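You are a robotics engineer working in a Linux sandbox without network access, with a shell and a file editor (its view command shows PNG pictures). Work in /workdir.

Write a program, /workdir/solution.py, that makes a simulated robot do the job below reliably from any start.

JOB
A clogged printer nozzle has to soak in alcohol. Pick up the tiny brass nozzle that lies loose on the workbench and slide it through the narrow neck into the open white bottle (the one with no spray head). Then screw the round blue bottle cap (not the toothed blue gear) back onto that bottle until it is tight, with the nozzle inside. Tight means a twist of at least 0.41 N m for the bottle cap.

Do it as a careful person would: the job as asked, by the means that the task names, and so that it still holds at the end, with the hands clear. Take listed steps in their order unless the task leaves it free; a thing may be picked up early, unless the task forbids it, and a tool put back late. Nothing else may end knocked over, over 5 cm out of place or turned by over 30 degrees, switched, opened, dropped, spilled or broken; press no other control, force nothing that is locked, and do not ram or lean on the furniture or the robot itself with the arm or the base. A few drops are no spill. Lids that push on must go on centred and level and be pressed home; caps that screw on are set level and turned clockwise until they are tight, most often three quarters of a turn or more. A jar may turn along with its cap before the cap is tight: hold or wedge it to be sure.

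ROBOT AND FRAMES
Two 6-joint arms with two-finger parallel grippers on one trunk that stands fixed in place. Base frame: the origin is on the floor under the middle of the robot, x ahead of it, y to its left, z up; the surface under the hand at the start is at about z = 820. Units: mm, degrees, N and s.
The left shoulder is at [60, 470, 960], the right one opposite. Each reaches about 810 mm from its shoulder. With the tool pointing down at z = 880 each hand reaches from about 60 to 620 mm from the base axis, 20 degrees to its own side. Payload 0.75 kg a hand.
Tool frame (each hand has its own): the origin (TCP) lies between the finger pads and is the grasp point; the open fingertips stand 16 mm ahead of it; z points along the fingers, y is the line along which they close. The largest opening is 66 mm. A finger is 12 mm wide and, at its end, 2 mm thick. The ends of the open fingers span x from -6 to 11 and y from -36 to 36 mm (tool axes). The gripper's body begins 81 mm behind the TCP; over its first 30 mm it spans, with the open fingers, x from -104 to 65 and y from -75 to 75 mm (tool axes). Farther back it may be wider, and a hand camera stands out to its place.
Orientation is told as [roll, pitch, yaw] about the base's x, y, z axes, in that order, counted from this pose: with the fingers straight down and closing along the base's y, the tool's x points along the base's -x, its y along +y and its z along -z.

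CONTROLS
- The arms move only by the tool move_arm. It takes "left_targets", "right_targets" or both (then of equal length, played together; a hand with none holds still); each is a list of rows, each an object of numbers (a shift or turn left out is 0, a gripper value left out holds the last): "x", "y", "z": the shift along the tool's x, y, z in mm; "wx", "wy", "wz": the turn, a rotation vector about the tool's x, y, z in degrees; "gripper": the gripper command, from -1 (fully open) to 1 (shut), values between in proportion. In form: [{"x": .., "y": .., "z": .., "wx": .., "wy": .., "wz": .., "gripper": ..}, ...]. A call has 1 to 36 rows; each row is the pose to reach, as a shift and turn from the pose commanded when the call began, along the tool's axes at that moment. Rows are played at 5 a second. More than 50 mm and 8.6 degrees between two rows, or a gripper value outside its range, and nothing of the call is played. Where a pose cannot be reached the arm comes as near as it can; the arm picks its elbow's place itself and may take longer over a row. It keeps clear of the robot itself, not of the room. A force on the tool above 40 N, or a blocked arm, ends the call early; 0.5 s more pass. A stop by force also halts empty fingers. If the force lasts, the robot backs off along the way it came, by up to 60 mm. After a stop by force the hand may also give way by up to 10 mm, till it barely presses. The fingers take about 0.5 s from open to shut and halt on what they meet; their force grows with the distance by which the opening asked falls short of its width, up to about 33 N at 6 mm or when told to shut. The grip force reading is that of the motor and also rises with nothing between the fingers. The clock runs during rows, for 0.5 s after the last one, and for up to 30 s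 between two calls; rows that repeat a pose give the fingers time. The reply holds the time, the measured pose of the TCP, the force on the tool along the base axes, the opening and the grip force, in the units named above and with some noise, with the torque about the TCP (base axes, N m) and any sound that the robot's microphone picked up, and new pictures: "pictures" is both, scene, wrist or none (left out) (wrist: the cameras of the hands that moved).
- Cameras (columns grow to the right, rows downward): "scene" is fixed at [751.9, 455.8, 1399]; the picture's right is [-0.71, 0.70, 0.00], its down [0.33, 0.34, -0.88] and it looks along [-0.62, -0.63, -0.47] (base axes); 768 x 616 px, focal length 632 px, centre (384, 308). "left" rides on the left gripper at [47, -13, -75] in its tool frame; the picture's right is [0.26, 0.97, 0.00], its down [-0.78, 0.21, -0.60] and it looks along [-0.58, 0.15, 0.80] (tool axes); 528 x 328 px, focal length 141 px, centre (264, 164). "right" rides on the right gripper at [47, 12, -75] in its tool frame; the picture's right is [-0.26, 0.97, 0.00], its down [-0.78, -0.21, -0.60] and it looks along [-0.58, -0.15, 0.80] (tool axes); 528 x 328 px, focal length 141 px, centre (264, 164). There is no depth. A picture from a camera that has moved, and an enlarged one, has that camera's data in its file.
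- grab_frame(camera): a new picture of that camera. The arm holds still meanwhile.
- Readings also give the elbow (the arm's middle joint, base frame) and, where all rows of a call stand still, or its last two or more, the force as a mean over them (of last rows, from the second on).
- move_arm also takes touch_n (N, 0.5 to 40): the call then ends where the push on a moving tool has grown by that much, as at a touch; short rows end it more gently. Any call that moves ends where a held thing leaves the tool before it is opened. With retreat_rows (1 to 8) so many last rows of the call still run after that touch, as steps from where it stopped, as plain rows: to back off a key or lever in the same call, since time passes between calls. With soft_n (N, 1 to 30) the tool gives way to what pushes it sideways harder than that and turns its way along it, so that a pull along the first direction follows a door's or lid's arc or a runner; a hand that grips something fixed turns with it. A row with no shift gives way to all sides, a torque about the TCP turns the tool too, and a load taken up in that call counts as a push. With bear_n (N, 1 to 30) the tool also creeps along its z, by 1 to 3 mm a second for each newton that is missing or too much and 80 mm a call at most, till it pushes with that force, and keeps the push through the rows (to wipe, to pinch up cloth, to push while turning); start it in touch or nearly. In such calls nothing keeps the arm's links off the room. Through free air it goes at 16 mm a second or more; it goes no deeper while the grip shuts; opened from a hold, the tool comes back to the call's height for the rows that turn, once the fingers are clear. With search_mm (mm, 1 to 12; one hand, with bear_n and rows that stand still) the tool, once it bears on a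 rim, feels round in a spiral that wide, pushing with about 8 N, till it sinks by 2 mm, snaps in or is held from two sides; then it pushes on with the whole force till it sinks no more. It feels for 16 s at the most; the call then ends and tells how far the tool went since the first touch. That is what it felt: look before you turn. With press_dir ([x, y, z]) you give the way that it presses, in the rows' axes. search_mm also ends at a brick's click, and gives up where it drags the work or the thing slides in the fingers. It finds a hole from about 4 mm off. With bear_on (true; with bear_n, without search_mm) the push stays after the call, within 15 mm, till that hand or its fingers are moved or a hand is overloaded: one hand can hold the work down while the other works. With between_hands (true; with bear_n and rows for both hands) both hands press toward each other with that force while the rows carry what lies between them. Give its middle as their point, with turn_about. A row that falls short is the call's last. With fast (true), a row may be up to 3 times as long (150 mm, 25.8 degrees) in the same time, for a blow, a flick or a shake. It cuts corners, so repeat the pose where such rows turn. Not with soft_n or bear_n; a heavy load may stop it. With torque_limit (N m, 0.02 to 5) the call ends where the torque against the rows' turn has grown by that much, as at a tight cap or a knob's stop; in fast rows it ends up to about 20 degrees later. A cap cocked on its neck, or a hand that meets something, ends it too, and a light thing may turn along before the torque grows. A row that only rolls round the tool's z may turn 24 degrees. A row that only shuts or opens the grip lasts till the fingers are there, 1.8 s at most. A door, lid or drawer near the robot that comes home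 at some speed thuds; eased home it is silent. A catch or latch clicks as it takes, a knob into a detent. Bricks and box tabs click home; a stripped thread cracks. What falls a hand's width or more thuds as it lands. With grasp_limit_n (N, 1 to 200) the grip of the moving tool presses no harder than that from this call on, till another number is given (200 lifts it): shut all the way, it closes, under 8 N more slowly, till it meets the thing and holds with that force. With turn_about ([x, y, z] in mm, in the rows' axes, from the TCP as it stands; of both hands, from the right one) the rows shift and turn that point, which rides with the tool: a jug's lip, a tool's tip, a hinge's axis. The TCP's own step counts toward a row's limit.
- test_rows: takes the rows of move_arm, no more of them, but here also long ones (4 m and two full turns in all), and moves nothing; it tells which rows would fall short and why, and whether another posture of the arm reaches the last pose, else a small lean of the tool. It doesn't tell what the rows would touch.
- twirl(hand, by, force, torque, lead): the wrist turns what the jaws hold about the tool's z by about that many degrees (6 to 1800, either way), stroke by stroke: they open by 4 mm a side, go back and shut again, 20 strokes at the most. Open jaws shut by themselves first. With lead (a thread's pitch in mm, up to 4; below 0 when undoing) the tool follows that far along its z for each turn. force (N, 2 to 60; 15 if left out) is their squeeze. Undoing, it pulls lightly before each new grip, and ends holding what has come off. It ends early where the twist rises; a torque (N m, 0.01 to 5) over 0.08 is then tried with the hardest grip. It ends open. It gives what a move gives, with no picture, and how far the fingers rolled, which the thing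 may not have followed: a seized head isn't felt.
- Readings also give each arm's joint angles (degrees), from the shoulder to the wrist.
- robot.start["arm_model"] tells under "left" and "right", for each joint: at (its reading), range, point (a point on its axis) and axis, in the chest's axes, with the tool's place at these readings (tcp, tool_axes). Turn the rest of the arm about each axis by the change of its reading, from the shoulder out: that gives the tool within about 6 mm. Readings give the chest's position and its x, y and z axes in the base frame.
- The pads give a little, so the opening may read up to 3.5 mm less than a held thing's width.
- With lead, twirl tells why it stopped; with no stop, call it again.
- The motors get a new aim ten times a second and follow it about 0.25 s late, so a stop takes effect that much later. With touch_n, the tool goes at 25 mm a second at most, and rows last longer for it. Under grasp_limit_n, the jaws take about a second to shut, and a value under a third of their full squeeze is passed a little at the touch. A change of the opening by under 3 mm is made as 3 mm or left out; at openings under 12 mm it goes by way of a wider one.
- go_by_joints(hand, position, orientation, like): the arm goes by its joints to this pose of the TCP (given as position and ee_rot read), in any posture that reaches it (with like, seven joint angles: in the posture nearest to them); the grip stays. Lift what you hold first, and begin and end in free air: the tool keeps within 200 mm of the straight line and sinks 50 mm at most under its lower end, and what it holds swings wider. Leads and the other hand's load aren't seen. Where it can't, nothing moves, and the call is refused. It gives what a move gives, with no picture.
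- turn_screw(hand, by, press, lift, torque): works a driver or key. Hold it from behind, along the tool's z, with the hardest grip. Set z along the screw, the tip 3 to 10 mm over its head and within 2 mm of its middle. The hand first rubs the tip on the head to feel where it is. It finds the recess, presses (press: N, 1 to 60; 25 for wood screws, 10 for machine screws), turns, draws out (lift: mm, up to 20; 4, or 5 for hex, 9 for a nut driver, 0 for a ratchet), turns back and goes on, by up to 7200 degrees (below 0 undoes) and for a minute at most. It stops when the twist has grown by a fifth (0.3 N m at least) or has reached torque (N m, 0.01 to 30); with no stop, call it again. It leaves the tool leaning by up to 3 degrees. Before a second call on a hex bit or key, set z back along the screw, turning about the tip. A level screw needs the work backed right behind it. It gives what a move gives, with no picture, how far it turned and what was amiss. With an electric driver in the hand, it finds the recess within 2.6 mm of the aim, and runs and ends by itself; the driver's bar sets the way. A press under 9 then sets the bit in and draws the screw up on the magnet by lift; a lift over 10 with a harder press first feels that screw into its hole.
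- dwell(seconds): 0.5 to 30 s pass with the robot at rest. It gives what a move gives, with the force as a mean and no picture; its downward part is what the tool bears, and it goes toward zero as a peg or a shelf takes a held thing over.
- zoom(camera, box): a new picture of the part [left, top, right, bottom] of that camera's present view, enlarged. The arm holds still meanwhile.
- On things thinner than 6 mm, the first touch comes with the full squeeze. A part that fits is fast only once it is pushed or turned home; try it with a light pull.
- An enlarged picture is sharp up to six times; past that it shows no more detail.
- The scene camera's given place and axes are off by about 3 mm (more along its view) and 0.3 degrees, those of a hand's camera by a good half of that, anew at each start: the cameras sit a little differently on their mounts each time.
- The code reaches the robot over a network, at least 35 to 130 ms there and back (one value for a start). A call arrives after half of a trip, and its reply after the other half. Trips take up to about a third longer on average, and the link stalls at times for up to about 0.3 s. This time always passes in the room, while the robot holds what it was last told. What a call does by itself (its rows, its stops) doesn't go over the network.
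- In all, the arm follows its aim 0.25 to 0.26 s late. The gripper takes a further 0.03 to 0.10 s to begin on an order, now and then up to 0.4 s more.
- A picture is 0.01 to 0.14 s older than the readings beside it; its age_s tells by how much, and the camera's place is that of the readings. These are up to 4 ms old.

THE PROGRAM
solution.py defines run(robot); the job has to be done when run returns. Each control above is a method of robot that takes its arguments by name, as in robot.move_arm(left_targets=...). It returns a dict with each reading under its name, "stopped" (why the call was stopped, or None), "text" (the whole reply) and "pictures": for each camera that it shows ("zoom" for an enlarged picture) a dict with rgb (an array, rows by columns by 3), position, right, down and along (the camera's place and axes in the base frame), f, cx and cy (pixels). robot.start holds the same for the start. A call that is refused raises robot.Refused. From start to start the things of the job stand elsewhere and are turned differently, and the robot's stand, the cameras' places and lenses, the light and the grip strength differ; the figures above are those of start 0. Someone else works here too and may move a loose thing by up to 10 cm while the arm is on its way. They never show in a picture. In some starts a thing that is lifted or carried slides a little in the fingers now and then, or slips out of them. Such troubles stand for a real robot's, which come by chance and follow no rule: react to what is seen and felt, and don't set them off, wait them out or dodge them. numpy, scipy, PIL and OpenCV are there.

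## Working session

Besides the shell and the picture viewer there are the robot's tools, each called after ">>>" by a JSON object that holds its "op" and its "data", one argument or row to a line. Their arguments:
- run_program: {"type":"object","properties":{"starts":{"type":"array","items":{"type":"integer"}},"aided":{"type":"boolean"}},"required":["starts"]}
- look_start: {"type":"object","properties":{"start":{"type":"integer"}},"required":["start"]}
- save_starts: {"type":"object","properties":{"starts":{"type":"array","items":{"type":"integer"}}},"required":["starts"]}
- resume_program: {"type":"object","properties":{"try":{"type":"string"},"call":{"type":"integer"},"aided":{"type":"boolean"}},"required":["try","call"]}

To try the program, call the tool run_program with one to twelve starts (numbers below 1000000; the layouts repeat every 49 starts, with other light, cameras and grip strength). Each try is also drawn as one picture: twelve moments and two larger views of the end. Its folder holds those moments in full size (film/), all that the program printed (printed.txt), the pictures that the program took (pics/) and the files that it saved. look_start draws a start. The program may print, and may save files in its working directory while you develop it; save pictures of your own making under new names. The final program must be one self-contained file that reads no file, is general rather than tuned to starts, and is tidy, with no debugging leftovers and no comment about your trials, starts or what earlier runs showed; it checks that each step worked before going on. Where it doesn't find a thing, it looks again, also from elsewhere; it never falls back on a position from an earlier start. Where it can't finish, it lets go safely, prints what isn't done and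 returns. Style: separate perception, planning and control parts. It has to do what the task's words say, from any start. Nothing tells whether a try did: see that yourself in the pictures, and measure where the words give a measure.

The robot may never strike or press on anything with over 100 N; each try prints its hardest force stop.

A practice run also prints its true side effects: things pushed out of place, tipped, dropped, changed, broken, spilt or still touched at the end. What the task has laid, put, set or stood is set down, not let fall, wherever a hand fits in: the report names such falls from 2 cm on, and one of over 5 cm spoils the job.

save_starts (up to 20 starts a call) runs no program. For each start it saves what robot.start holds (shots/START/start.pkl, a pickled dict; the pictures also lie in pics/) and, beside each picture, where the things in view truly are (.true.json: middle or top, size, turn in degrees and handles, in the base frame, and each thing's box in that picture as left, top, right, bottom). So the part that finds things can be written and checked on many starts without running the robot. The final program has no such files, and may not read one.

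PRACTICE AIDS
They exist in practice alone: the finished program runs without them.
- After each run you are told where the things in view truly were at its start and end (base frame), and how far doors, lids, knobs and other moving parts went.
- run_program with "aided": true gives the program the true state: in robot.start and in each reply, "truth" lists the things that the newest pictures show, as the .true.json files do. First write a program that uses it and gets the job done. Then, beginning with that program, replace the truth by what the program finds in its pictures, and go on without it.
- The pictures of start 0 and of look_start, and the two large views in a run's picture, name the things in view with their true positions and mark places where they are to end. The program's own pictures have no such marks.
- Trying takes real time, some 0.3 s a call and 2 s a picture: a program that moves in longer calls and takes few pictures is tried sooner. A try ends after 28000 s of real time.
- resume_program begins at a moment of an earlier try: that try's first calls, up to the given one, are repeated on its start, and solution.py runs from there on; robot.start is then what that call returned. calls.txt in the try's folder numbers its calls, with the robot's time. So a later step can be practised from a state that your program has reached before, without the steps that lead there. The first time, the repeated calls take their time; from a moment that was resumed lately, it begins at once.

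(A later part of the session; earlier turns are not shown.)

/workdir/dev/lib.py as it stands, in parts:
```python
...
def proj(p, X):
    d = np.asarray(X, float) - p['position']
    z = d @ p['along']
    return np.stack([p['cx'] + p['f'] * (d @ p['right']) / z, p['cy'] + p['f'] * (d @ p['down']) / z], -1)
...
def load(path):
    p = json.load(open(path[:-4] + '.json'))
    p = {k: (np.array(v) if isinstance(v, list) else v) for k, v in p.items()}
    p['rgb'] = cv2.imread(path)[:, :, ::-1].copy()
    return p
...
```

View /workdir/dev/m1.png

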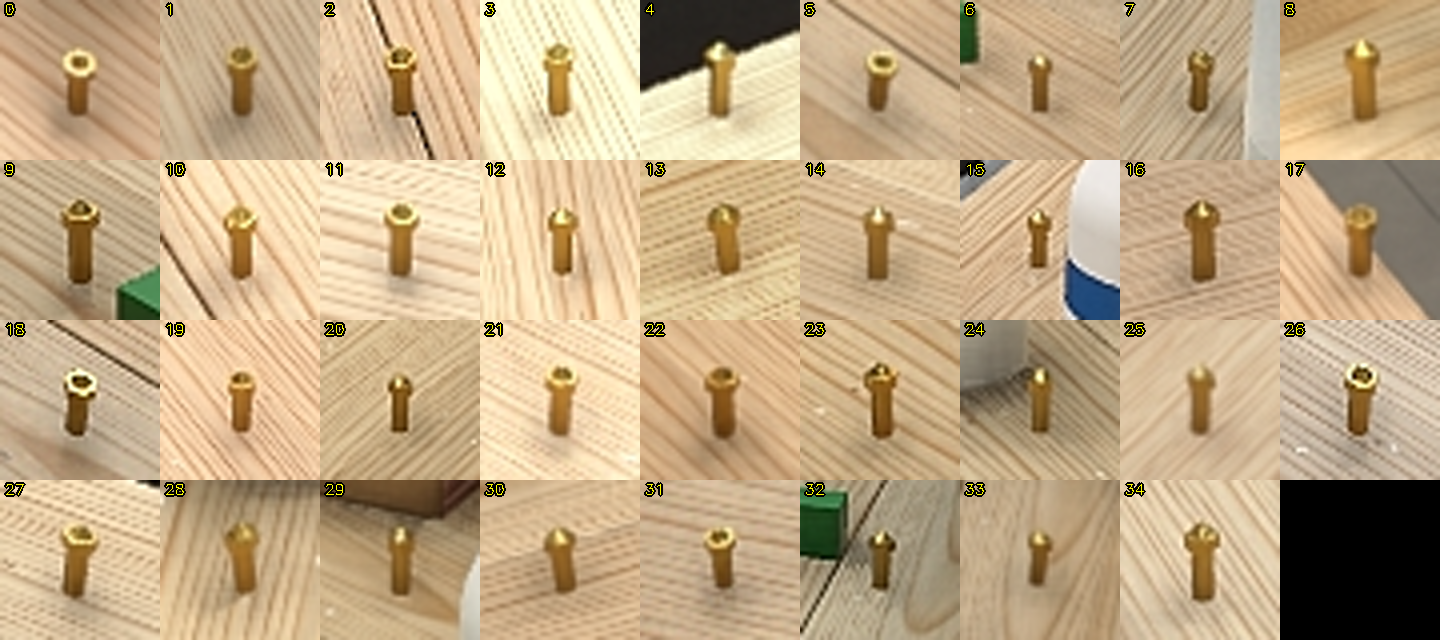

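```bash
mkdir -p /workdir/dev/src; cd /workdir/dev/src; cat > 0_head.py <<'E'
"""Put the brass nozzle into the alcohol bottle and screw the blue cap on tight.

The file has four parts: perception (pictures to poses), planning (postures and places),
control (moving the soft arms precisely) and the job itself. Units are mm, degrees and N.
"""
from dataclasses import dataclass, replace

import cv2
import numpy as np
from scipy import ndimage
from scipy.spatial.transform import Rotation

UP = np.array([0.0, 0.0, 1.0])
BENCH_Z = 820.0
WORK_AREA = np.array([[190.0, -520.0], [760.0, 620.0]])

# Outlines of the things as (height, radius), from the foot up.
BOTTLE_PROFILE = np.array([(0, 30), (4, 33), (120, 33), (124, 32.7), (128, 31.6), (132, 29.8),
                           (135, 27.7), (155, 14), (158, 13), (178, 13)])
CAP_PROFILE = np.array([(0, 16), (15, 16), (16, 15)])
NOZZLE_PROFILE = np.array([(0, 3), (14.4, 3), (14.5, 4.3), (18, 4.3), (18.1, 3.2), (21, 0.6)])
BOTTLE_HEIGHT, BOTTLE_RADIUS, NECK_RADIUS, MOUTH_RADIUS = 178.0, 33.0, 13.0, 11.6
RING_HEIGHT, RING_RADIUS = 161.0, 16.0
BAND_BOTTOM, BAND_TOP = 92.8, 107.3
CAP_HEIGHT, CAP_RADIUS = 16.0, 16.0
NOZZLE_LENGTH = 21.0
FINGER_REACH, FULL_OPENING = 16.0, 66.0


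class StepFailed(Exception):
    """A step of the job did not work out."""


def unit(vectors):
    vectors = np.asarray(vectors, float)
    return vectors / np.maximum(np.linalg.norm(vectors, axis=-1, keepdims=True), 1e-9)


def length(vector):
    return float(np.linalg.norm(vector))


def level(vector):
    """The horizontal part of a vector."""
    return np.asarray(vector, float) * [1, 1, 0]


def turn(rotation_vector):
    return Rotation.from_rotvec(np.asarray(rotation_vector, float), degrees=True).as_matrix()


def turn_of(matrix):
    return Rotation.from_matrix(matrix).as_rotvec(degrees=True)


def angle_between(a, b):
    return float(np.degrees(np.arccos(np.clip(unit(a) @ unit(b), -1, 1))))


def swing(source, target):
    """The smallest turn that takes one direction into another."""
    return turn(unit(np.cross(source, target)) * angle_between(source, target))


def ramp(values, low, high):
    return np.clip((values - low) / (high - low), 0, 1)


@dataclass(frozen=True)
class Pose:
    """Where a round thing is: the middle of its foot, its axis, and how well that fitted."""
    foot: np.ndarray
    axis: np.ndarray
    quality: float = 0.0

    def at(self, height):
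        return self.foot + height * self.axis

    @property
    def frame(self):
        return swing(UP, self.axis)


E
cat > 1_perception.py <<'E'
# ======================================================================================
# Perception
# ======================================================================================

WOOD_CHROMA = np.array([0.14, 0.22])
BLUE_EDGE, WHITE_EDGE, MOUTH_EDGE, SHADE_EDGE, BRASS_EDGE = range(5)


def chroma(rgb):
    """Redness and yellowness, log(R/G) and log(G/B), damped in the dark."""
    logs = np.log(rgb + 10.0)
    return logs[..., :2] - logs[..., 1:]


def colour_cast(rgb):
    """A camera's cast, judged by how the wooden bench looks in it."""
    pixels = rgb.reshape(-1, 3).astype(np.float32)
    tints = chroma(pixels)
    wood = ((pixels[:, 0] > 90) & (pixels[:, 0] < 250) & (tints[:, 0] > 0.02) & (tints[:, 0] < 0.35)
            & (tints[:, 1] > 0.05) & (tints[:, 1] < 0.45))
    return np.median(tints[wood], axis=0) - WOOD_CHROMA if wood.mean() > 0.01 else np.zeros(2)


class Picture:
    """One camera picture with its pinhole model and colour measures."""

    def __init__(self, data, cast, shift=0.0):
        self.rgb = np.asarray(data["rgb"], np.float32)
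        self.eye = np.asarray(data["position"], float) + shift
        self.axes = unit([data["right"], data["down"], data["along"]])
        self.focal = float(data["f"])
        self.centre = np.array([data["cx"], data["cy"]], float) - 0.5
        self.size = np.array(self.rgb.shape[1::-1])
        self.cast = cast
        self.dark_limit = 0.4 * np.percentile(self.rgb.max(axis=2), 90)

    def project(self, points):
        local = (np.asarray(points, float) - self.eye) @ self.axes.T
        return self.centre + self.focal * local[..., :2] / np.maximum(local[..., 2:], 1e-3)

    def scale(self, points):
        """Pixels per mm at these points."""
        return self.focal / np.maximum((np.asarray(points, float) - self.eye) @ self.axes[2], 1e-3)

    def ray(self, pixel):
        return unit(np.append((np.asarray(pixel, float) - self.centre) / self.focal, 1) @ self.axes)

    def on_level(self, pixel, z):
        """Where a pixel's ray meets a height; None if it does not go down to it."""
        ray = self.ray(pixel)
        return self.eye + ray * (z - self.eye[2]) / ray[2] if ray[2] < -0.05 else None

    def inside(self, pixels, margin=0):
        return np.all((pixels >= margin) & (pixels <= self.size - 1 - margin), axis=-1)

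    @staticmethod
    def sample(image, pixels):
        """Bilinear samples of an image at a two-dimensional array of pixels."""
        pixels = np.clip(pixels, -10, 10000).astype(np.float32)
        return cv2.remap(image, pixels[..., 0], pixels[..., 1], cv2.INTER_LINEAR,
                         borderMode=cv2.BORDER_REPLICATE)

    def tints(self, rgb):
        return np.moveaxis(chroma(rgb) - self.cast, -1, 0)

    def blueness(self, rgb):
        red, yellow = self.tints(rgb)
        return ramp(-red - yellow, 0.3, 0.6)

    def brassiness(self, rgb):
        red, yellow = self.tints(rgb)
        return ramp(yellow, 0.45, 0.8) * ramp(red, -0.05, 0.05) * ramp(yellow - red, 0.1, 0.3)

    def whiteness(self, rgb):
        red, yellow = self.tints(rgb)
        bright = ramp(rgb.max(axis=-1), 0.9 * self.dark_limit, 1.3 * self.dark_limit)
        return ramp(np.abs(red + yellow), 0.36, 0.2) * bright

    def woodiness(self, rgb):
        red, yellow = self.tints(rgb)
        warm = (red + yellow > 0.14) | (rgb[..., 0] > 250) & (yellow > 0.05)
        return warm & (red > -0.1) & (red < 0.45) & (yellow < 0.65) & ~self.darkness(rgb)

    def darkness(self, rgb):
        """Black like the fingers."""
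        red, yellow = self.tints(rgb)
        return (rgb.max(axis=-1) < self.dark_limit) & (red + yellow > -0.4) & (yellow < 0.45)


# ---- Edges that a round thing shows to an eye, in the thing's own frame ----

def edges_of(points, normals, kind, keep=True):
    """Rows of point, outward normal (across the line of sight) and kind of edge."""
    rows = np.column_stack([points, unit(normals), np.full(len(points), kind)])
    return rows[np.broadcast_to(keep, len(rows))]


def circle_edges(eye, height, radius, outward, kind, count, facing=-1.0, tube=0.0):
    """A circle's edges; outward is the (radial, axial) way from the colour named by kind."""
    angles = np.linspace(0, 2 * np.pi, count, endpoint=False)
    radial = np.column_stack([np.cos(angles), np.sin(angles), np.zeros(count)])
    points = radial * radius + UP * height
    sight = unit(eye - points)
    normals = unit(np.cross(np.cross(UP, radial), sight))
    side = np.sum(normals * (outward[0] * radial + outward[1] * UP), axis=1)
    normals *= np.sign(side)[:, None]
    keep = (np.abs(side) > 0.1) & (np.sum(radial * sight, axis=1) > facing)
    return edges_of(points + tube * normals, normals, kind, keep)


def side_edges(eye, profile, heights, kind):
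    """The two side outlines of a body of revolution."""
    heights = np.asarray(heights, float)
    radii = np.interp(heights, *profile.T)
    slopes = (np.interp(heights + 0.5, *profile.T) - np.interp(heights - 0.5, *profile.T))
    cosines = (radii + slopes * (eye[2] - heights)) / max(length(eye[:2]), 1e-3)
    parts = []
    for sign in (-1, 1):
        angles = np.arctan2(eye[1], eye[0]) + sign * np.arccos(np.clip(cosines, -1, 1))
        radial = np.column_stack([np.cos(angles), np.sin(angles), np.zeros(len(angles))])
        parts.append(edges_of(radial * radii[:, None] + np.outer(heights, UP),
                              radial - np.outer(slopes, UP), kind, np.abs(cosines) < 1))
    return np.vstack(parts)


def in_sight(points, eye, profile):
    """Which points a body of revolution does not hide from the eye."""
    probes = points[:, None] + np.geomspace(1.5, 200, 30)[:, None] * unit(eye - points)[:, None]
    radii = np.interp(probes[..., 2], *profile.T, left=0, right=0)
    return ~(np.hypot(probes[..., 0], probes[..., 1]) < radii - 0.3).any(axis=1)


def bottle_edges(eye):
    side_heights = np.r_[12:90:8, 111:120:4, 120:136:0.7, 137:155:3, 165:178:2.5]
    parts = [circle_edges(eye, RING_HEIGHT, RING_RADIUS - 1, (1, 0), BLUE_EDGE, 90, tube=1.0),
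             circle_edges(eye, BAND_TOP, BOTTLE_RADIUS, (0, 1), BLUE_EDGE, 48, facing=0.15),
             circle_edges(eye, BAND_BOTTOM, BOTTLE_RADIUS, (0, -1), BLUE_EDGE, 48, facing=0.15),
             side_edges(eye, BOTTLE_PROFILE, side_heights, WHITE_EDGE)]
    if eye[2] - BOTTLE_HEIGHT > 0.15 * length(eye[:2]):
        parts.append(circle_edges(eye, BOTTLE_HEIGHT, MOUTH_RADIUS, (1, 0), MOUTH_EDGE, 60))
    edges = np.vstack(parts)
    return edges[in_sight(edges[:, :3], eye, BOTTLE_PROFILE)]


def cap_edges(eye):
    top = circle_edges(eye, CAP_HEIGHT - 1, CAP_RADIUS - 1, (1, 0), BLUE_EDGE, 72, tube=1.0)
    far = top[:, :2] @ eye[:2] < CAP_RADIUS ** 2
    return np.vstack([top[far], side_edges(eye, CAP_PROFILE, np.arange(2, 15, 3), BLUE_EDGE),
                      circle_edges(eye, 0, CAP_RADIUS, (1, 0), BLUE_EDGE, 72, facing=0.03),
                      circle_edges(eye, CAP_HEIGHT - 1, CAP_RADIUS, (1, 0), SHADE_EDGE, 60, facing=0.15)])


def nozzle_edges(eye):
    head = circle_edges(eye, 18, 4.3, (1, 0), BRASS_EDGE, 20)
    edges = np.vstack([side_edges(eye, NOZZLE_PROFILE, np.r_[0.5:13.8:0.8, 15.5, 17, 19, 20], BRASS_EDGE),
                       circle_edges(eye, 0, 3, (1, 0), BRASS_EDGE, 28, facing=0.0),
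                       head[head[:, :2] @ eye[:2] < 0]])
    just_outside = edges[:, :3] + 0.6 * edges[:, 3:6]
    behind = just_outside + 100 * unit(just_outside - eye)
    clear = in_sight(just_outside, eye, NOZZLE_PROFILE)
    return edges[clear & in_sight(just_outside, behind, NOZZLE_PROFILE)]


# ---- Fitting a pose to the edges in a picture ----

def edge_plausibility(picture, kinds, inner, outer):
    """How well the colours on both sides of each candidate edge suit its kind, 0 to 1."""
    contrast = np.log((outer.sum(axis=-1) + 30) / (inner.sum(axis=-1) + 30))
    inner_blue, outer_blue = picture.blueness(inner), picture.blueness(outer)
    inner_red, inner_yellow = picture.tints(inner)
    outer_red, outer_yellow = picture.tints(outer)
    warmer = outer_red + outer_yellow - inner_red - inner_yellow
    open_air = ~picture.darkness(outer)
    by_kind = [ramp(warmer, 0.15, 0.45) * ramp(inner_red + inner_yellow, -0.1, -0.35) * open_air,
               ramp(np.abs(warmer), 0.06, 0.2) * picture.whiteness(inner) * open_air,
               ramp(contrast, 0.04, 0.2) * picture.whiteness(outer) * (1 - inner_blue),
               ramp(-contrast, 0.03, 0.15) * inner_blue * outer_blue,
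               ramp(inner_yellow - outer_yellow, 0.1, 0.35) * ramp(inner_yellow, 0.35, 0.55) * open_air]
    return np.choose(kinds[:, None], by_kind)


def measure_edges(picture, pixels, directions, kinds, reach):
    """Search along each direction for the edge; gives its offset in pixels and a weight."""
    step = max(0.5, reach / 14)
    gap = int(round(max(1.5 / step, 2)))
    offsets = np.arange(-int(reach / step) - gap - 1, int(reach / step) + gap + 2) * step
    smooth = cv2.GaussianBlur(picture.rgb, (0, 0), max(0.6, 0.7 * step))
    colours = picture.sample(smooth, pixels[:, None] + offsets[:, None] * directions[:, None])
    slope = np.linalg.norm(colours[:, 2:] - colours[:, :-2], axis=-1)[:, gap - 1:1 - gap]
    plausible = edge_plausibility(picture, kinds, colours[:, :-2 * gap], colours[:, 2 * gap:])
    offsets = offsets[gap:-gap]
    left, middle, right = slope[:, :-2], slope[:, 1:-1], slope[:, 2:]
    peaks = (middle >= left) & (middle > right) & (middle > 2.5)
    scores = peaks * plausible[:, 1:-1] * np.sqrt(middle) * np.exp(-(offsets[1:-1] / reach) ** 2)
    best = np.arange(len(pixels)), scores.argmax(axis=1)
    curvature = np.minimum(left[best] - 2 * middle[best] + right[best], -1e-6)
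    found = offsets[1:-1][best[1]] + step * np.clip(0.5 * (left[best] - right[best]) / curvature, -1, 1)
    return found, plausible[:, 1:-1][best] * (scores[best] > 0)


def visible_edges(picture, model, pose, hidden):
    """The model's edges that this picture can show: points, normals, kinds and pixels."""
    frame = pose.frame
    edges = model((picture.eye - pose.foot) @ frame)
    points, normals = pose.foot + edges[:, :3] @ frame.T, edges[:, 3:6] @ frame.T
    pixels = picture.project(points)
    keep = picture.inside(pixels, 3)
    if hidden is not None:
        columns, rows = np.clip(pixels, 0, picture.size - 1).astype(int).T
        keep &= ~hidden[rows, columns]
    return points[keep], normals[keep], edges[keep, 6].astype(int), pixels[keep]


def fit_pose(picture, model, guess, pivot, reach, lean=4.0, depth=30.0, height=30.0, hidden=None):
    """Refine a pose until the model's edges lie on those of the picture.

    The search starts reach mm wide. Lean (degrees), depth (along the line of sight) and height
    tell how far the guess may be off, for the point at the pivot height. The result's quality is
    the share of the edges in view that were found in place.
    """
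    pose, quality = guess, 0.0
    sight = unit(guess.at(pivot) - picture.eye)
    belief = np.zeros((8, 6))
    belief[:3, :3], belief[3:6, 3:] = np.eye(3) / 50, np.eye(3) / lean
    belief[6, :3], belief[7, :3] = sight / depth, UP / height
    scale = float(picture.scale(guess.at(pivot)))
    finest = max(2.0, 0.6 * scale)
    for width in np.r_[np.geomspace(max(reach * scale, finest), finest, 9), finest, finest]:
        points, normals, kinds, pixels = visible_edges(picture, model, pose, hidden)
        if len(points) < 10:
            return replace(pose, quality=0.0)
        across = normals @ picture.axes[:2].T
        found, weights = measure_edges(picture, pixels, unit(across), kinds, width)
        gain = picture.scale(points) / np.linalg.norm(across, axis=1)
        levers = np.radians(np.cross(points - pose.at(pivot), normals))
        jacobian = np.hstack([normals, levers]) * gain[:, None]
        drift = np.r_[pose.at(pivot) - guess.at(pivot), turn_of(swing(guess.axis, pose.axis))]
        change = np.zeros(6)
        for spread in (0.7 * width, 0.4 * width, 0.25 * width, 0.25 * width):
            misses = found - jacobian @ change
            rows = (np.sqrt(weights / (1 + (misses / spread) ** 2) ** 2) / width)[:, None]
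            change = np.linalg.lstsq(np.vstack([jacobian * rows, belief]),
                                     np.r_[found * rows[:, 0], -belief @ drift], rcond=None)[0]
        axis = turn(change[3:]) @ pose.axis
        pose = Pose(pose.at(pivot) + change[:3] - pivot * axis, axis)
        in_place = (weights > 0.3) & (np.abs(found - jacobian @ change) < 0.55 * finest)
        covered = picture.darkness(picture.sample(picture.rgb, (pixels + 2 * unit(across))[None]))[0]
        quality = in_place.sum() / max((in_place | ~covered).sum(), 0.4 * len(points), 25)
    return replace(pose, quality=float(quality))


# ---- Finding the things ----

def in_work_area(point):
    return point is not None and bool(np.all((point[:2] > WORK_AREA[0]) & (point[:2] < WORK_AREA[1])))


def blobs(mask, least_area):
    """The pixels (column, row) of each connected patch of a mask."""
    labels, _ = ndimage.label(mask, np.ones((3, 3)))
    for number, window in enumerate(ndimage.find_objects(labels), 1):
        rows, columns = np.nonzero(labels[window] == number)
        if len(rows) >= least_area:
            yield np.column_stack([columns + window[1].start, rows + window[0].start])


def outline_mask(picture, pose, profile, margin=0.0):
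    """The pixels that a convex body of revolution covers."""
    angles = np.linspace(0, 2 * np.pi, 36, endpoint=False)
    heights = profile[:, 0] + margin * np.sign(profile[:, 0] - profile[-1, 0] / 2)
    points = np.vstack([np.column_stack([(r + margin) * np.cos(angles), (r + margin) * np.sin(angles),
                                         np.full(len(angles), h)]) for h, r in zip(heights, profile[:, 1])])
    pixels = np.clip(picture.project(pose.foot + points @ pose.frame.T), -4000, 4000)
    mask = np.zeros(picture.rgb.shape[:2], np.uint8)
    cv2.fillConvexPoly(mask, cv2.convexHull((pixels * 16).astype(np.int32)), 1, shift=4)
    return mask > 0


def bottle_template_scores(picture, feet, axis, tolerance, hidden):
    """How much the picture looks like the bottle standing at each of these feet, 0 to 1."""
    blue, white = picture.blueness(picture.rgb), picture.whiteness(picture.rgb)
    shown = ~picture.darkness(picture.rgb) & (True if hidden is None else ~hidden)
    size = 1 + 2 * int(round(tolerance * np.median(picture.scale(feet + RING_HEIGHT * axis)) / 2))
    near_blue = cv2.dilate(blue * shown, np.ones((size, size)))
    maps = np.dstack([near_blue, white * shown, shown]).astype(np.float32)
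    toward = unit(picture.eye - feet - np.outer((picture.eye - feet) @ axis, axis))
    across = np.cross(axis, toward)
    groups = [([RING_HEIGHT], 14.8, 100, 0), ([(BAND_BOTTOM + BAND_TOP) / 2], BOTTLE_RADIUS, 55, 0),
              ([118, 134, 146], None, 60, 1), ([169], None, 45, 1), ([25, 82], None, 45, 1)]
    total, weight, worst = np.zeros(len(feet)), np.zeros(len(feet)), np.ones(len(feet))
    for heights, radius, span, channel in groups:
        angles, heights = (a.ravel() for a in np.meshgrid(np.radians(np.linspace(-span, span, 7)), heights))
        radii = radius or np.interp(heights, *BOTTLE_PROFILE.T)
        points = (feet[:, None] + np.outer(heights, axis) + (radii * np.cos(angles))[:, None] * toward[:, None]
                  + (radii * np.sin(angles))[:, None] * across[:, None])
        pixels = picture.project(points)
        values = picture.sample(maps, pixels) * picture.inside(pixels)[..., None]
        seen = values[..., 2].mean(axis=1)
        match = np.minimum(values[..., channel].mean(axis=1) / np.maximum(seen, 1e-3), 1)
        total, weight = total + match * seen, weight + seen
        worst = np.minimum(worst, 1 - seen * (1 - match))
    return (total / np.maximum(weight + 0.5, 3.5) + 0.5 * worst) / 1.5


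def best_bottle(picture, feet, axis, tolerance, hidden=None, tries=4, **beliefs):
    """Fit the bottle at the few feet that look most like it; the best fit, or None."""
    scores, fits = bottle_template_scores(picture, feet, axis, tolerance, hidden), []
    for _ in range(tries):
        best = int(scores.argmax())
        if scores[best] < 0.35:
            break
        fits.append(fit_pose(picture, bottle_edges, Pose(feet[best], axis), RING_HEIGHT, 2 * tolerance,
                             hidden=hidden, **beliefs))
        if fits[-1].quality > 0.75:
            break
        scores[np.linalg.norm(feet - feet[best], axis=1) < 3 * tolerance] = 0
    fit = max(fits, key=lambda pose: pose.quality, default=None)
    return fit if fit is not None and fit.quality > 0.4 else None


def find_bottle(picture):
    """The bottle, standing anywhere on the bench."""
    x, y = np.meshgrid(*(np.arange(low, high, 5.0) for low, high in WORK_AREA.T))
    feet = np.column_stack([x.ravel(), y.ravel(), np.full(x.size, BENCH_Z)])
    return best_bottle(picture, feet, UP, 4.0, lean=2.0, height=5.0, tries=6)


def find_bottle_near(picture, guess, within, hidden=None):
    """The bottle, close to where it is expected."""
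    sight = swing(UP, guess.at(RING_HEIGHT) - picture.eye)
    sideways = np.linspace(-within, within, 25)
    shifts = np.stack(np.meshgrid(sideways, sideways, np.linspace(-within, within, 7)), -1).reshape(-1, 3)
    return best_bottle(picture, guess.foot + shifts @ sight.T, guess.axis, max(within / 10, 1.5), hidden)


def find_caps(picture, bench_z=BENCH_Z):
    """Blue things on the bench with the size and outline of the cap, the best fit first."""
    blue, found = picture.blueness(picture.rgb) > 0.5, []
    for blob in blobs(blue, 20):
        middle = picture.on_level(blob.mean(axis=0), bench_z + CAP_HEIGHT / 2)
        if not in_work_area(middle):
            continue
        guess = Pose(middle - UP * CAP_HEIGHT / 2, UP)
        outline = outline_mask(picture, guess, CAP_PROFILE)
        common = outline[blob[:, 1], blob[:, 0]].sum()
        if common / (outline.sum() + len(blob) - common) > 0.5:
            fit = fit_pose(picture, cap_edges, guess, CAP_HEIGHT / 2, 5.0, lean=3.0, height=6.0)
            filled = blue[outline_mask(picture, fit, CAP_PROFILE, -1.5)]
            if fit.quality > 0.5 and filled.size and filled.mean() > 0.85:
                found.append(fit)
    return sorted(found, key=lambda pose: -pose.quality)


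def brass_specks(picture, bench_z=BENCH_Z):
    """Small brass-coloured patches on the bench: (likeness, middle, pixels), likeliest first."""
    brass = cv2.GaussianBlur(picture.brassiness(picture.rgb), (0, 0), 0.7)
    wood, found = picture.woodiness(picture.rgb), []
    for blob in blobs(brass > 0.3, 3):
        pixel = blob.mean(axis=0)
        middle = picture.on_level(pixel, bench_z + NOZZLE_LENGTH / 3)
        if not in_work_area(middle):
            continue
        scale = float(picture.scale(middle))
        area = len(blob) / scale ** 2 * (picture.ray(pixel) @ picture.axes[2])
        extent = 2 * np.linalg.norm(blob - pixel, axis=1).max() / scale
        if not (25 < area < 330 and extent < 38):
            continue
        angles = np.linspace(0, 2 * np.pi, 24, endpoint=False)
        around = pixel + (0.5 * extent + 8) * scale * np.column_stack([np.cos(angles), np.sin(angles)])
        columns, rows = np.clip(around, 0, picture.size - 1).astype(int).T
        likeness = (np.percentile(brass[blob[:, 1], blob[:, 0]], 75) * (0.3 + wood[rows, columns].mean())
                    * np.exp(-np.log(area / 125) ** 2))
        found.append((float(likeness), middle, blob))
    return sorted(found, key=lambda speck: -speck[0])


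def fit_nozzle(picture, blob, bench_z=BENCH_Z):
    """The nozzle, standing or lying, that best explains a brass patch."""
    pixel = blob.mean(axis=0)
    long_way = np.linalg.svd(blob - pixel, full_matrices=False)[2][0]
    lying_middle = picture.on_level(pixel, bench_z + 3.7)
    along = unit(picture.on_level(pixel + long_way, bench_z + 3.7) - lying_middle)
    guesses = [Pose(picture.on_level(pixel, bench_z + 10.5) - 10.5 * UP, UP)]
    guesses += [Pose(lying_middle - 10.5 * axis, axis) for axis in unit([along + 0.07 * UP, 0.07 * UP - along])]
    fits = [fit_pose(picture, nozzle_edges, guess, 10.5, 3.0, lean=lean, height=4.0)
            for guess, lean in zip(guesses, (2.0, 6.0, 6.0))]
    return max(fits, key=lambda pose: pose.quality + (0.1 if pose.axis[2] > 0.7 else 0))


E
cd /workdir; cat > dev/build.sh <<'E'
cat /workdir/dev/src/[0-9]_*.py > /workdir/dev/sol.py
E
sh dev/build.sh; cat > dev/tp1.py <<'E'
import sys,time; sys.path.insert(0,'/workdir/dev')
import numpy as np, pickle, json, os
from sol import *
np.set_printoptions(precision=1,suppress=True,linewidth=200)
cams=sys.argv[1].split(',')
for i in sorted(int(x) for x in os.listdir('shots')):
    s=pickle.load(open(f'shots/{i}/start.pkl','rb'))
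    T={}
    for c in ['scene','left','right']:
        for t in json.load(open(f'shots/{i}/pics/000_{c}.true.json'))['things']: T.setdefault(t['name'],t)
    for c in cams:
        d=s['pictures'][c]; p=Picture(d,colour_cast(d['rgb'])); t0=time.time()
        b=find_bottle(p); caps=find_caps(p); sp=brass_specks(p)
        tn=np.array(T['brass nozzle']['centre'])
        rank=[k for k,x in enumerate(sp) if np.linalg.norm((x[1]-tn)[:2])<45]
        print(i,c,(p.cast*100).round(),'B',b and ((b.at(89)-T['alcohol bottle']['centre']),round(b.quality,2)),'C',[((x.at(8)-T['bottle cap']['centre']) if 'bottle cap' in T else x.at(8),round(x.quality,2)) for x in caps],'N',rank[:1],[round(x[0],2) for x in sp[:3]],round(time.time()-t0,1))
E
python3 dev/tp1.py scene | sed 's/array//g'
```

```text
0 scene [ 2. -1.] B None C [] N [0] [0.39] 1.1
1 scene [-2. -2.] B (([ 3.5, -7.8,  0.1]), 0.76) C [] N [0] [0.96] 0.6
2 scene [ 2. -0.] B (([-3.7, -3.4, -1.3]), 0.69) C [] N [0] [1.14] 1.2
3 scene [-6. -1.] B (([-5.5, -3.7, -0.3]), 0.76) C [] N [0] [1.11, 0.23, 0.11] 0.6
4 scene [ 9. 21.] B (([-3.4, -3.3, -0. ]), 0.64) C [] N [] [] 1.2
5 scene [1. 1.] B (([-7.7, -5.4, -0.1]), 0.43) C [] N [0] [0.45] 1.3
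6 scene [0. 0.] B (([ 2.1,  1.5, -0.8]), 0.76) C [(([ 1.3,  1.3, -1.6]), 0.89)] N [0] [0.84, 0.56] 0.8
7 scene [-3. -3.] B (([-10.3,   3.6,  -2.6]), 0.78) C [] N [0] [1.04] 0.7
8 scene [2. 6.] B (([ 5.6,  1.9, -1.2]), 0.7) C [(([ 5.5,  2.4, -1.8]), 0.85)] N [0] [1.09] 1.3
9 scene [-2. -1.] B (([ 2.4, -0.4,  1.2]), 0.75) C [] N [0] [1.23] 0.7
10 scene [-1. -3.] B (([-2.5, -4.7, -1.2]), 0.66) C [] N [0] [1.14, 0.07, 0.05] 1.2
11 scene [ 8. 16.] B (([ 0.3,  5.5, -1.6]), 0.63) C [] N [0] [0.05] 1.0
12 scene [-1. -0.] B (([ 0.4, -3.6, -5. ]), 0.82) C [(([334.1, 525.5,  -0.1]), 0.77)] N [0] [1.18, 0.52, 0.15] 0.8
13 scene [0. 7.] B (([ 1.1, -3.5, -1.9]), 0.85) C [] N [0] [1.14, 0.26] 0.8
14 scene [-1. -1.] B (([ 0.4, -1.3, -3.6]), 0.78) C [(([-2.3, -3.2, -1.4]), 0.88), (([325.8, 539.7,  -0.3]), 0.86)] N [0] [0.99, 0.55] 0.8
15 scene [ 0. -2.] B (([ 1.3, -6.3, -1.3]), 0.81) C [] N [0] [0.85, 0.79] 0.7
16 scene [3. 1.] B (([-2.1,  6. ,  0.1]), 0.61) C [(([-1.8,  5. , -1.2]), 0.94)] N [0] [1.15] 1.3
17 scene [3. 1.] B (([ 2.9, -2.7, -3.2]), 0.75) C [] N [0] [0.6, 0.12] 1.2
18 scene [-0. -1.] B (([ 1.1, -6.1,  0.7]), 0.5) C [] N [0] [0.96, 0.14] 1.3
19 scene [ 3. -1.] B (([ 1. , -5.7, -0.5]), 0.63) C [] N [0] [1.07, 0.24] 1.0
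20 scene [-0.  3.] B (([ 4.5, -1.7, -2.4]), 0.83) C [] N [0] [1.26, 0.62] 0.6
21 scene [-2. -2.] B (([ 1.2, -8. ,  0.1]), 0.71) C [] N [0] [0.99] 0.9
22 scene [-10. -14.] B None C [] N [0] [1.27, 0.15, 0.05] 0.4
23 scene [-0.  3.] B (([ 5. ,  5.7, -5.4]), 0.76) C [] N [0] [1.25] 0.5
24 scene [-2.  1.] B (([ 2.5, -8.5, -1.4]), 0.7) C [(([ 1.9, -6.9, -1.7]), 0.92)] N [0] [1.01, 0.58] 1.0
25 scene [-2. -4.] B (([-0.6,  0.2, -1.6]), 0.55) C [] N [0] [0.81, 0.79] 0.8
26 scene [-5. -9.] B (([ 1.3, -0.7, -1.1]), 0.77) C [] N [0] [1.14] 0.7
27 scene [-2. -2.] B (([-3.7,  0.7, -4. ]), 0.74) C [(([ 332.3, -231.1,  828.1]), 0.6)] N [0] [1.11] 1.4
28 scene [-1.  3.] B (([ 7.8,  3.9, -2.8]), 0.76) C [] N [0] [1.07] 1.0
29 scene [0. 4.] B (([-1. , -2.6, -0.9]), 0.89) C [(([340. , 544.7,  -0.1]), 0.81)] N [0] [0.99, 0.61, 0.07] 0.9
30 scene [2. 2.] B (([-5.1, -4.6, -3.4]), 0.8) C [(([353.5, -72.2, 826.4]), 0.9)] N [0] [0.98] 0.7
31 scene [-1. -3.] B (([-11.4,  -1.9,  -1.4]), 0.64) C [] N [0] [0.94] 1.3
32 scene [-5. -3.] B (([-4.6,  2.7,  0.8]), 0.82) C [] N [0] [0.94, 0.93, 0.55] 0.8
33 scene [-0. -1.] B (([-0.4, -3.1, -1.8]), 0.58) C [(([460.1, -22.9, 826.7]), 0.8)] N [0] [0.86, 0.48] 1.6
34 scene [-3. -4.] B (([-5.7,  4.5, -0.5]), 0.73) C [] N [0] [1.19, 0.54] 1.8
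```

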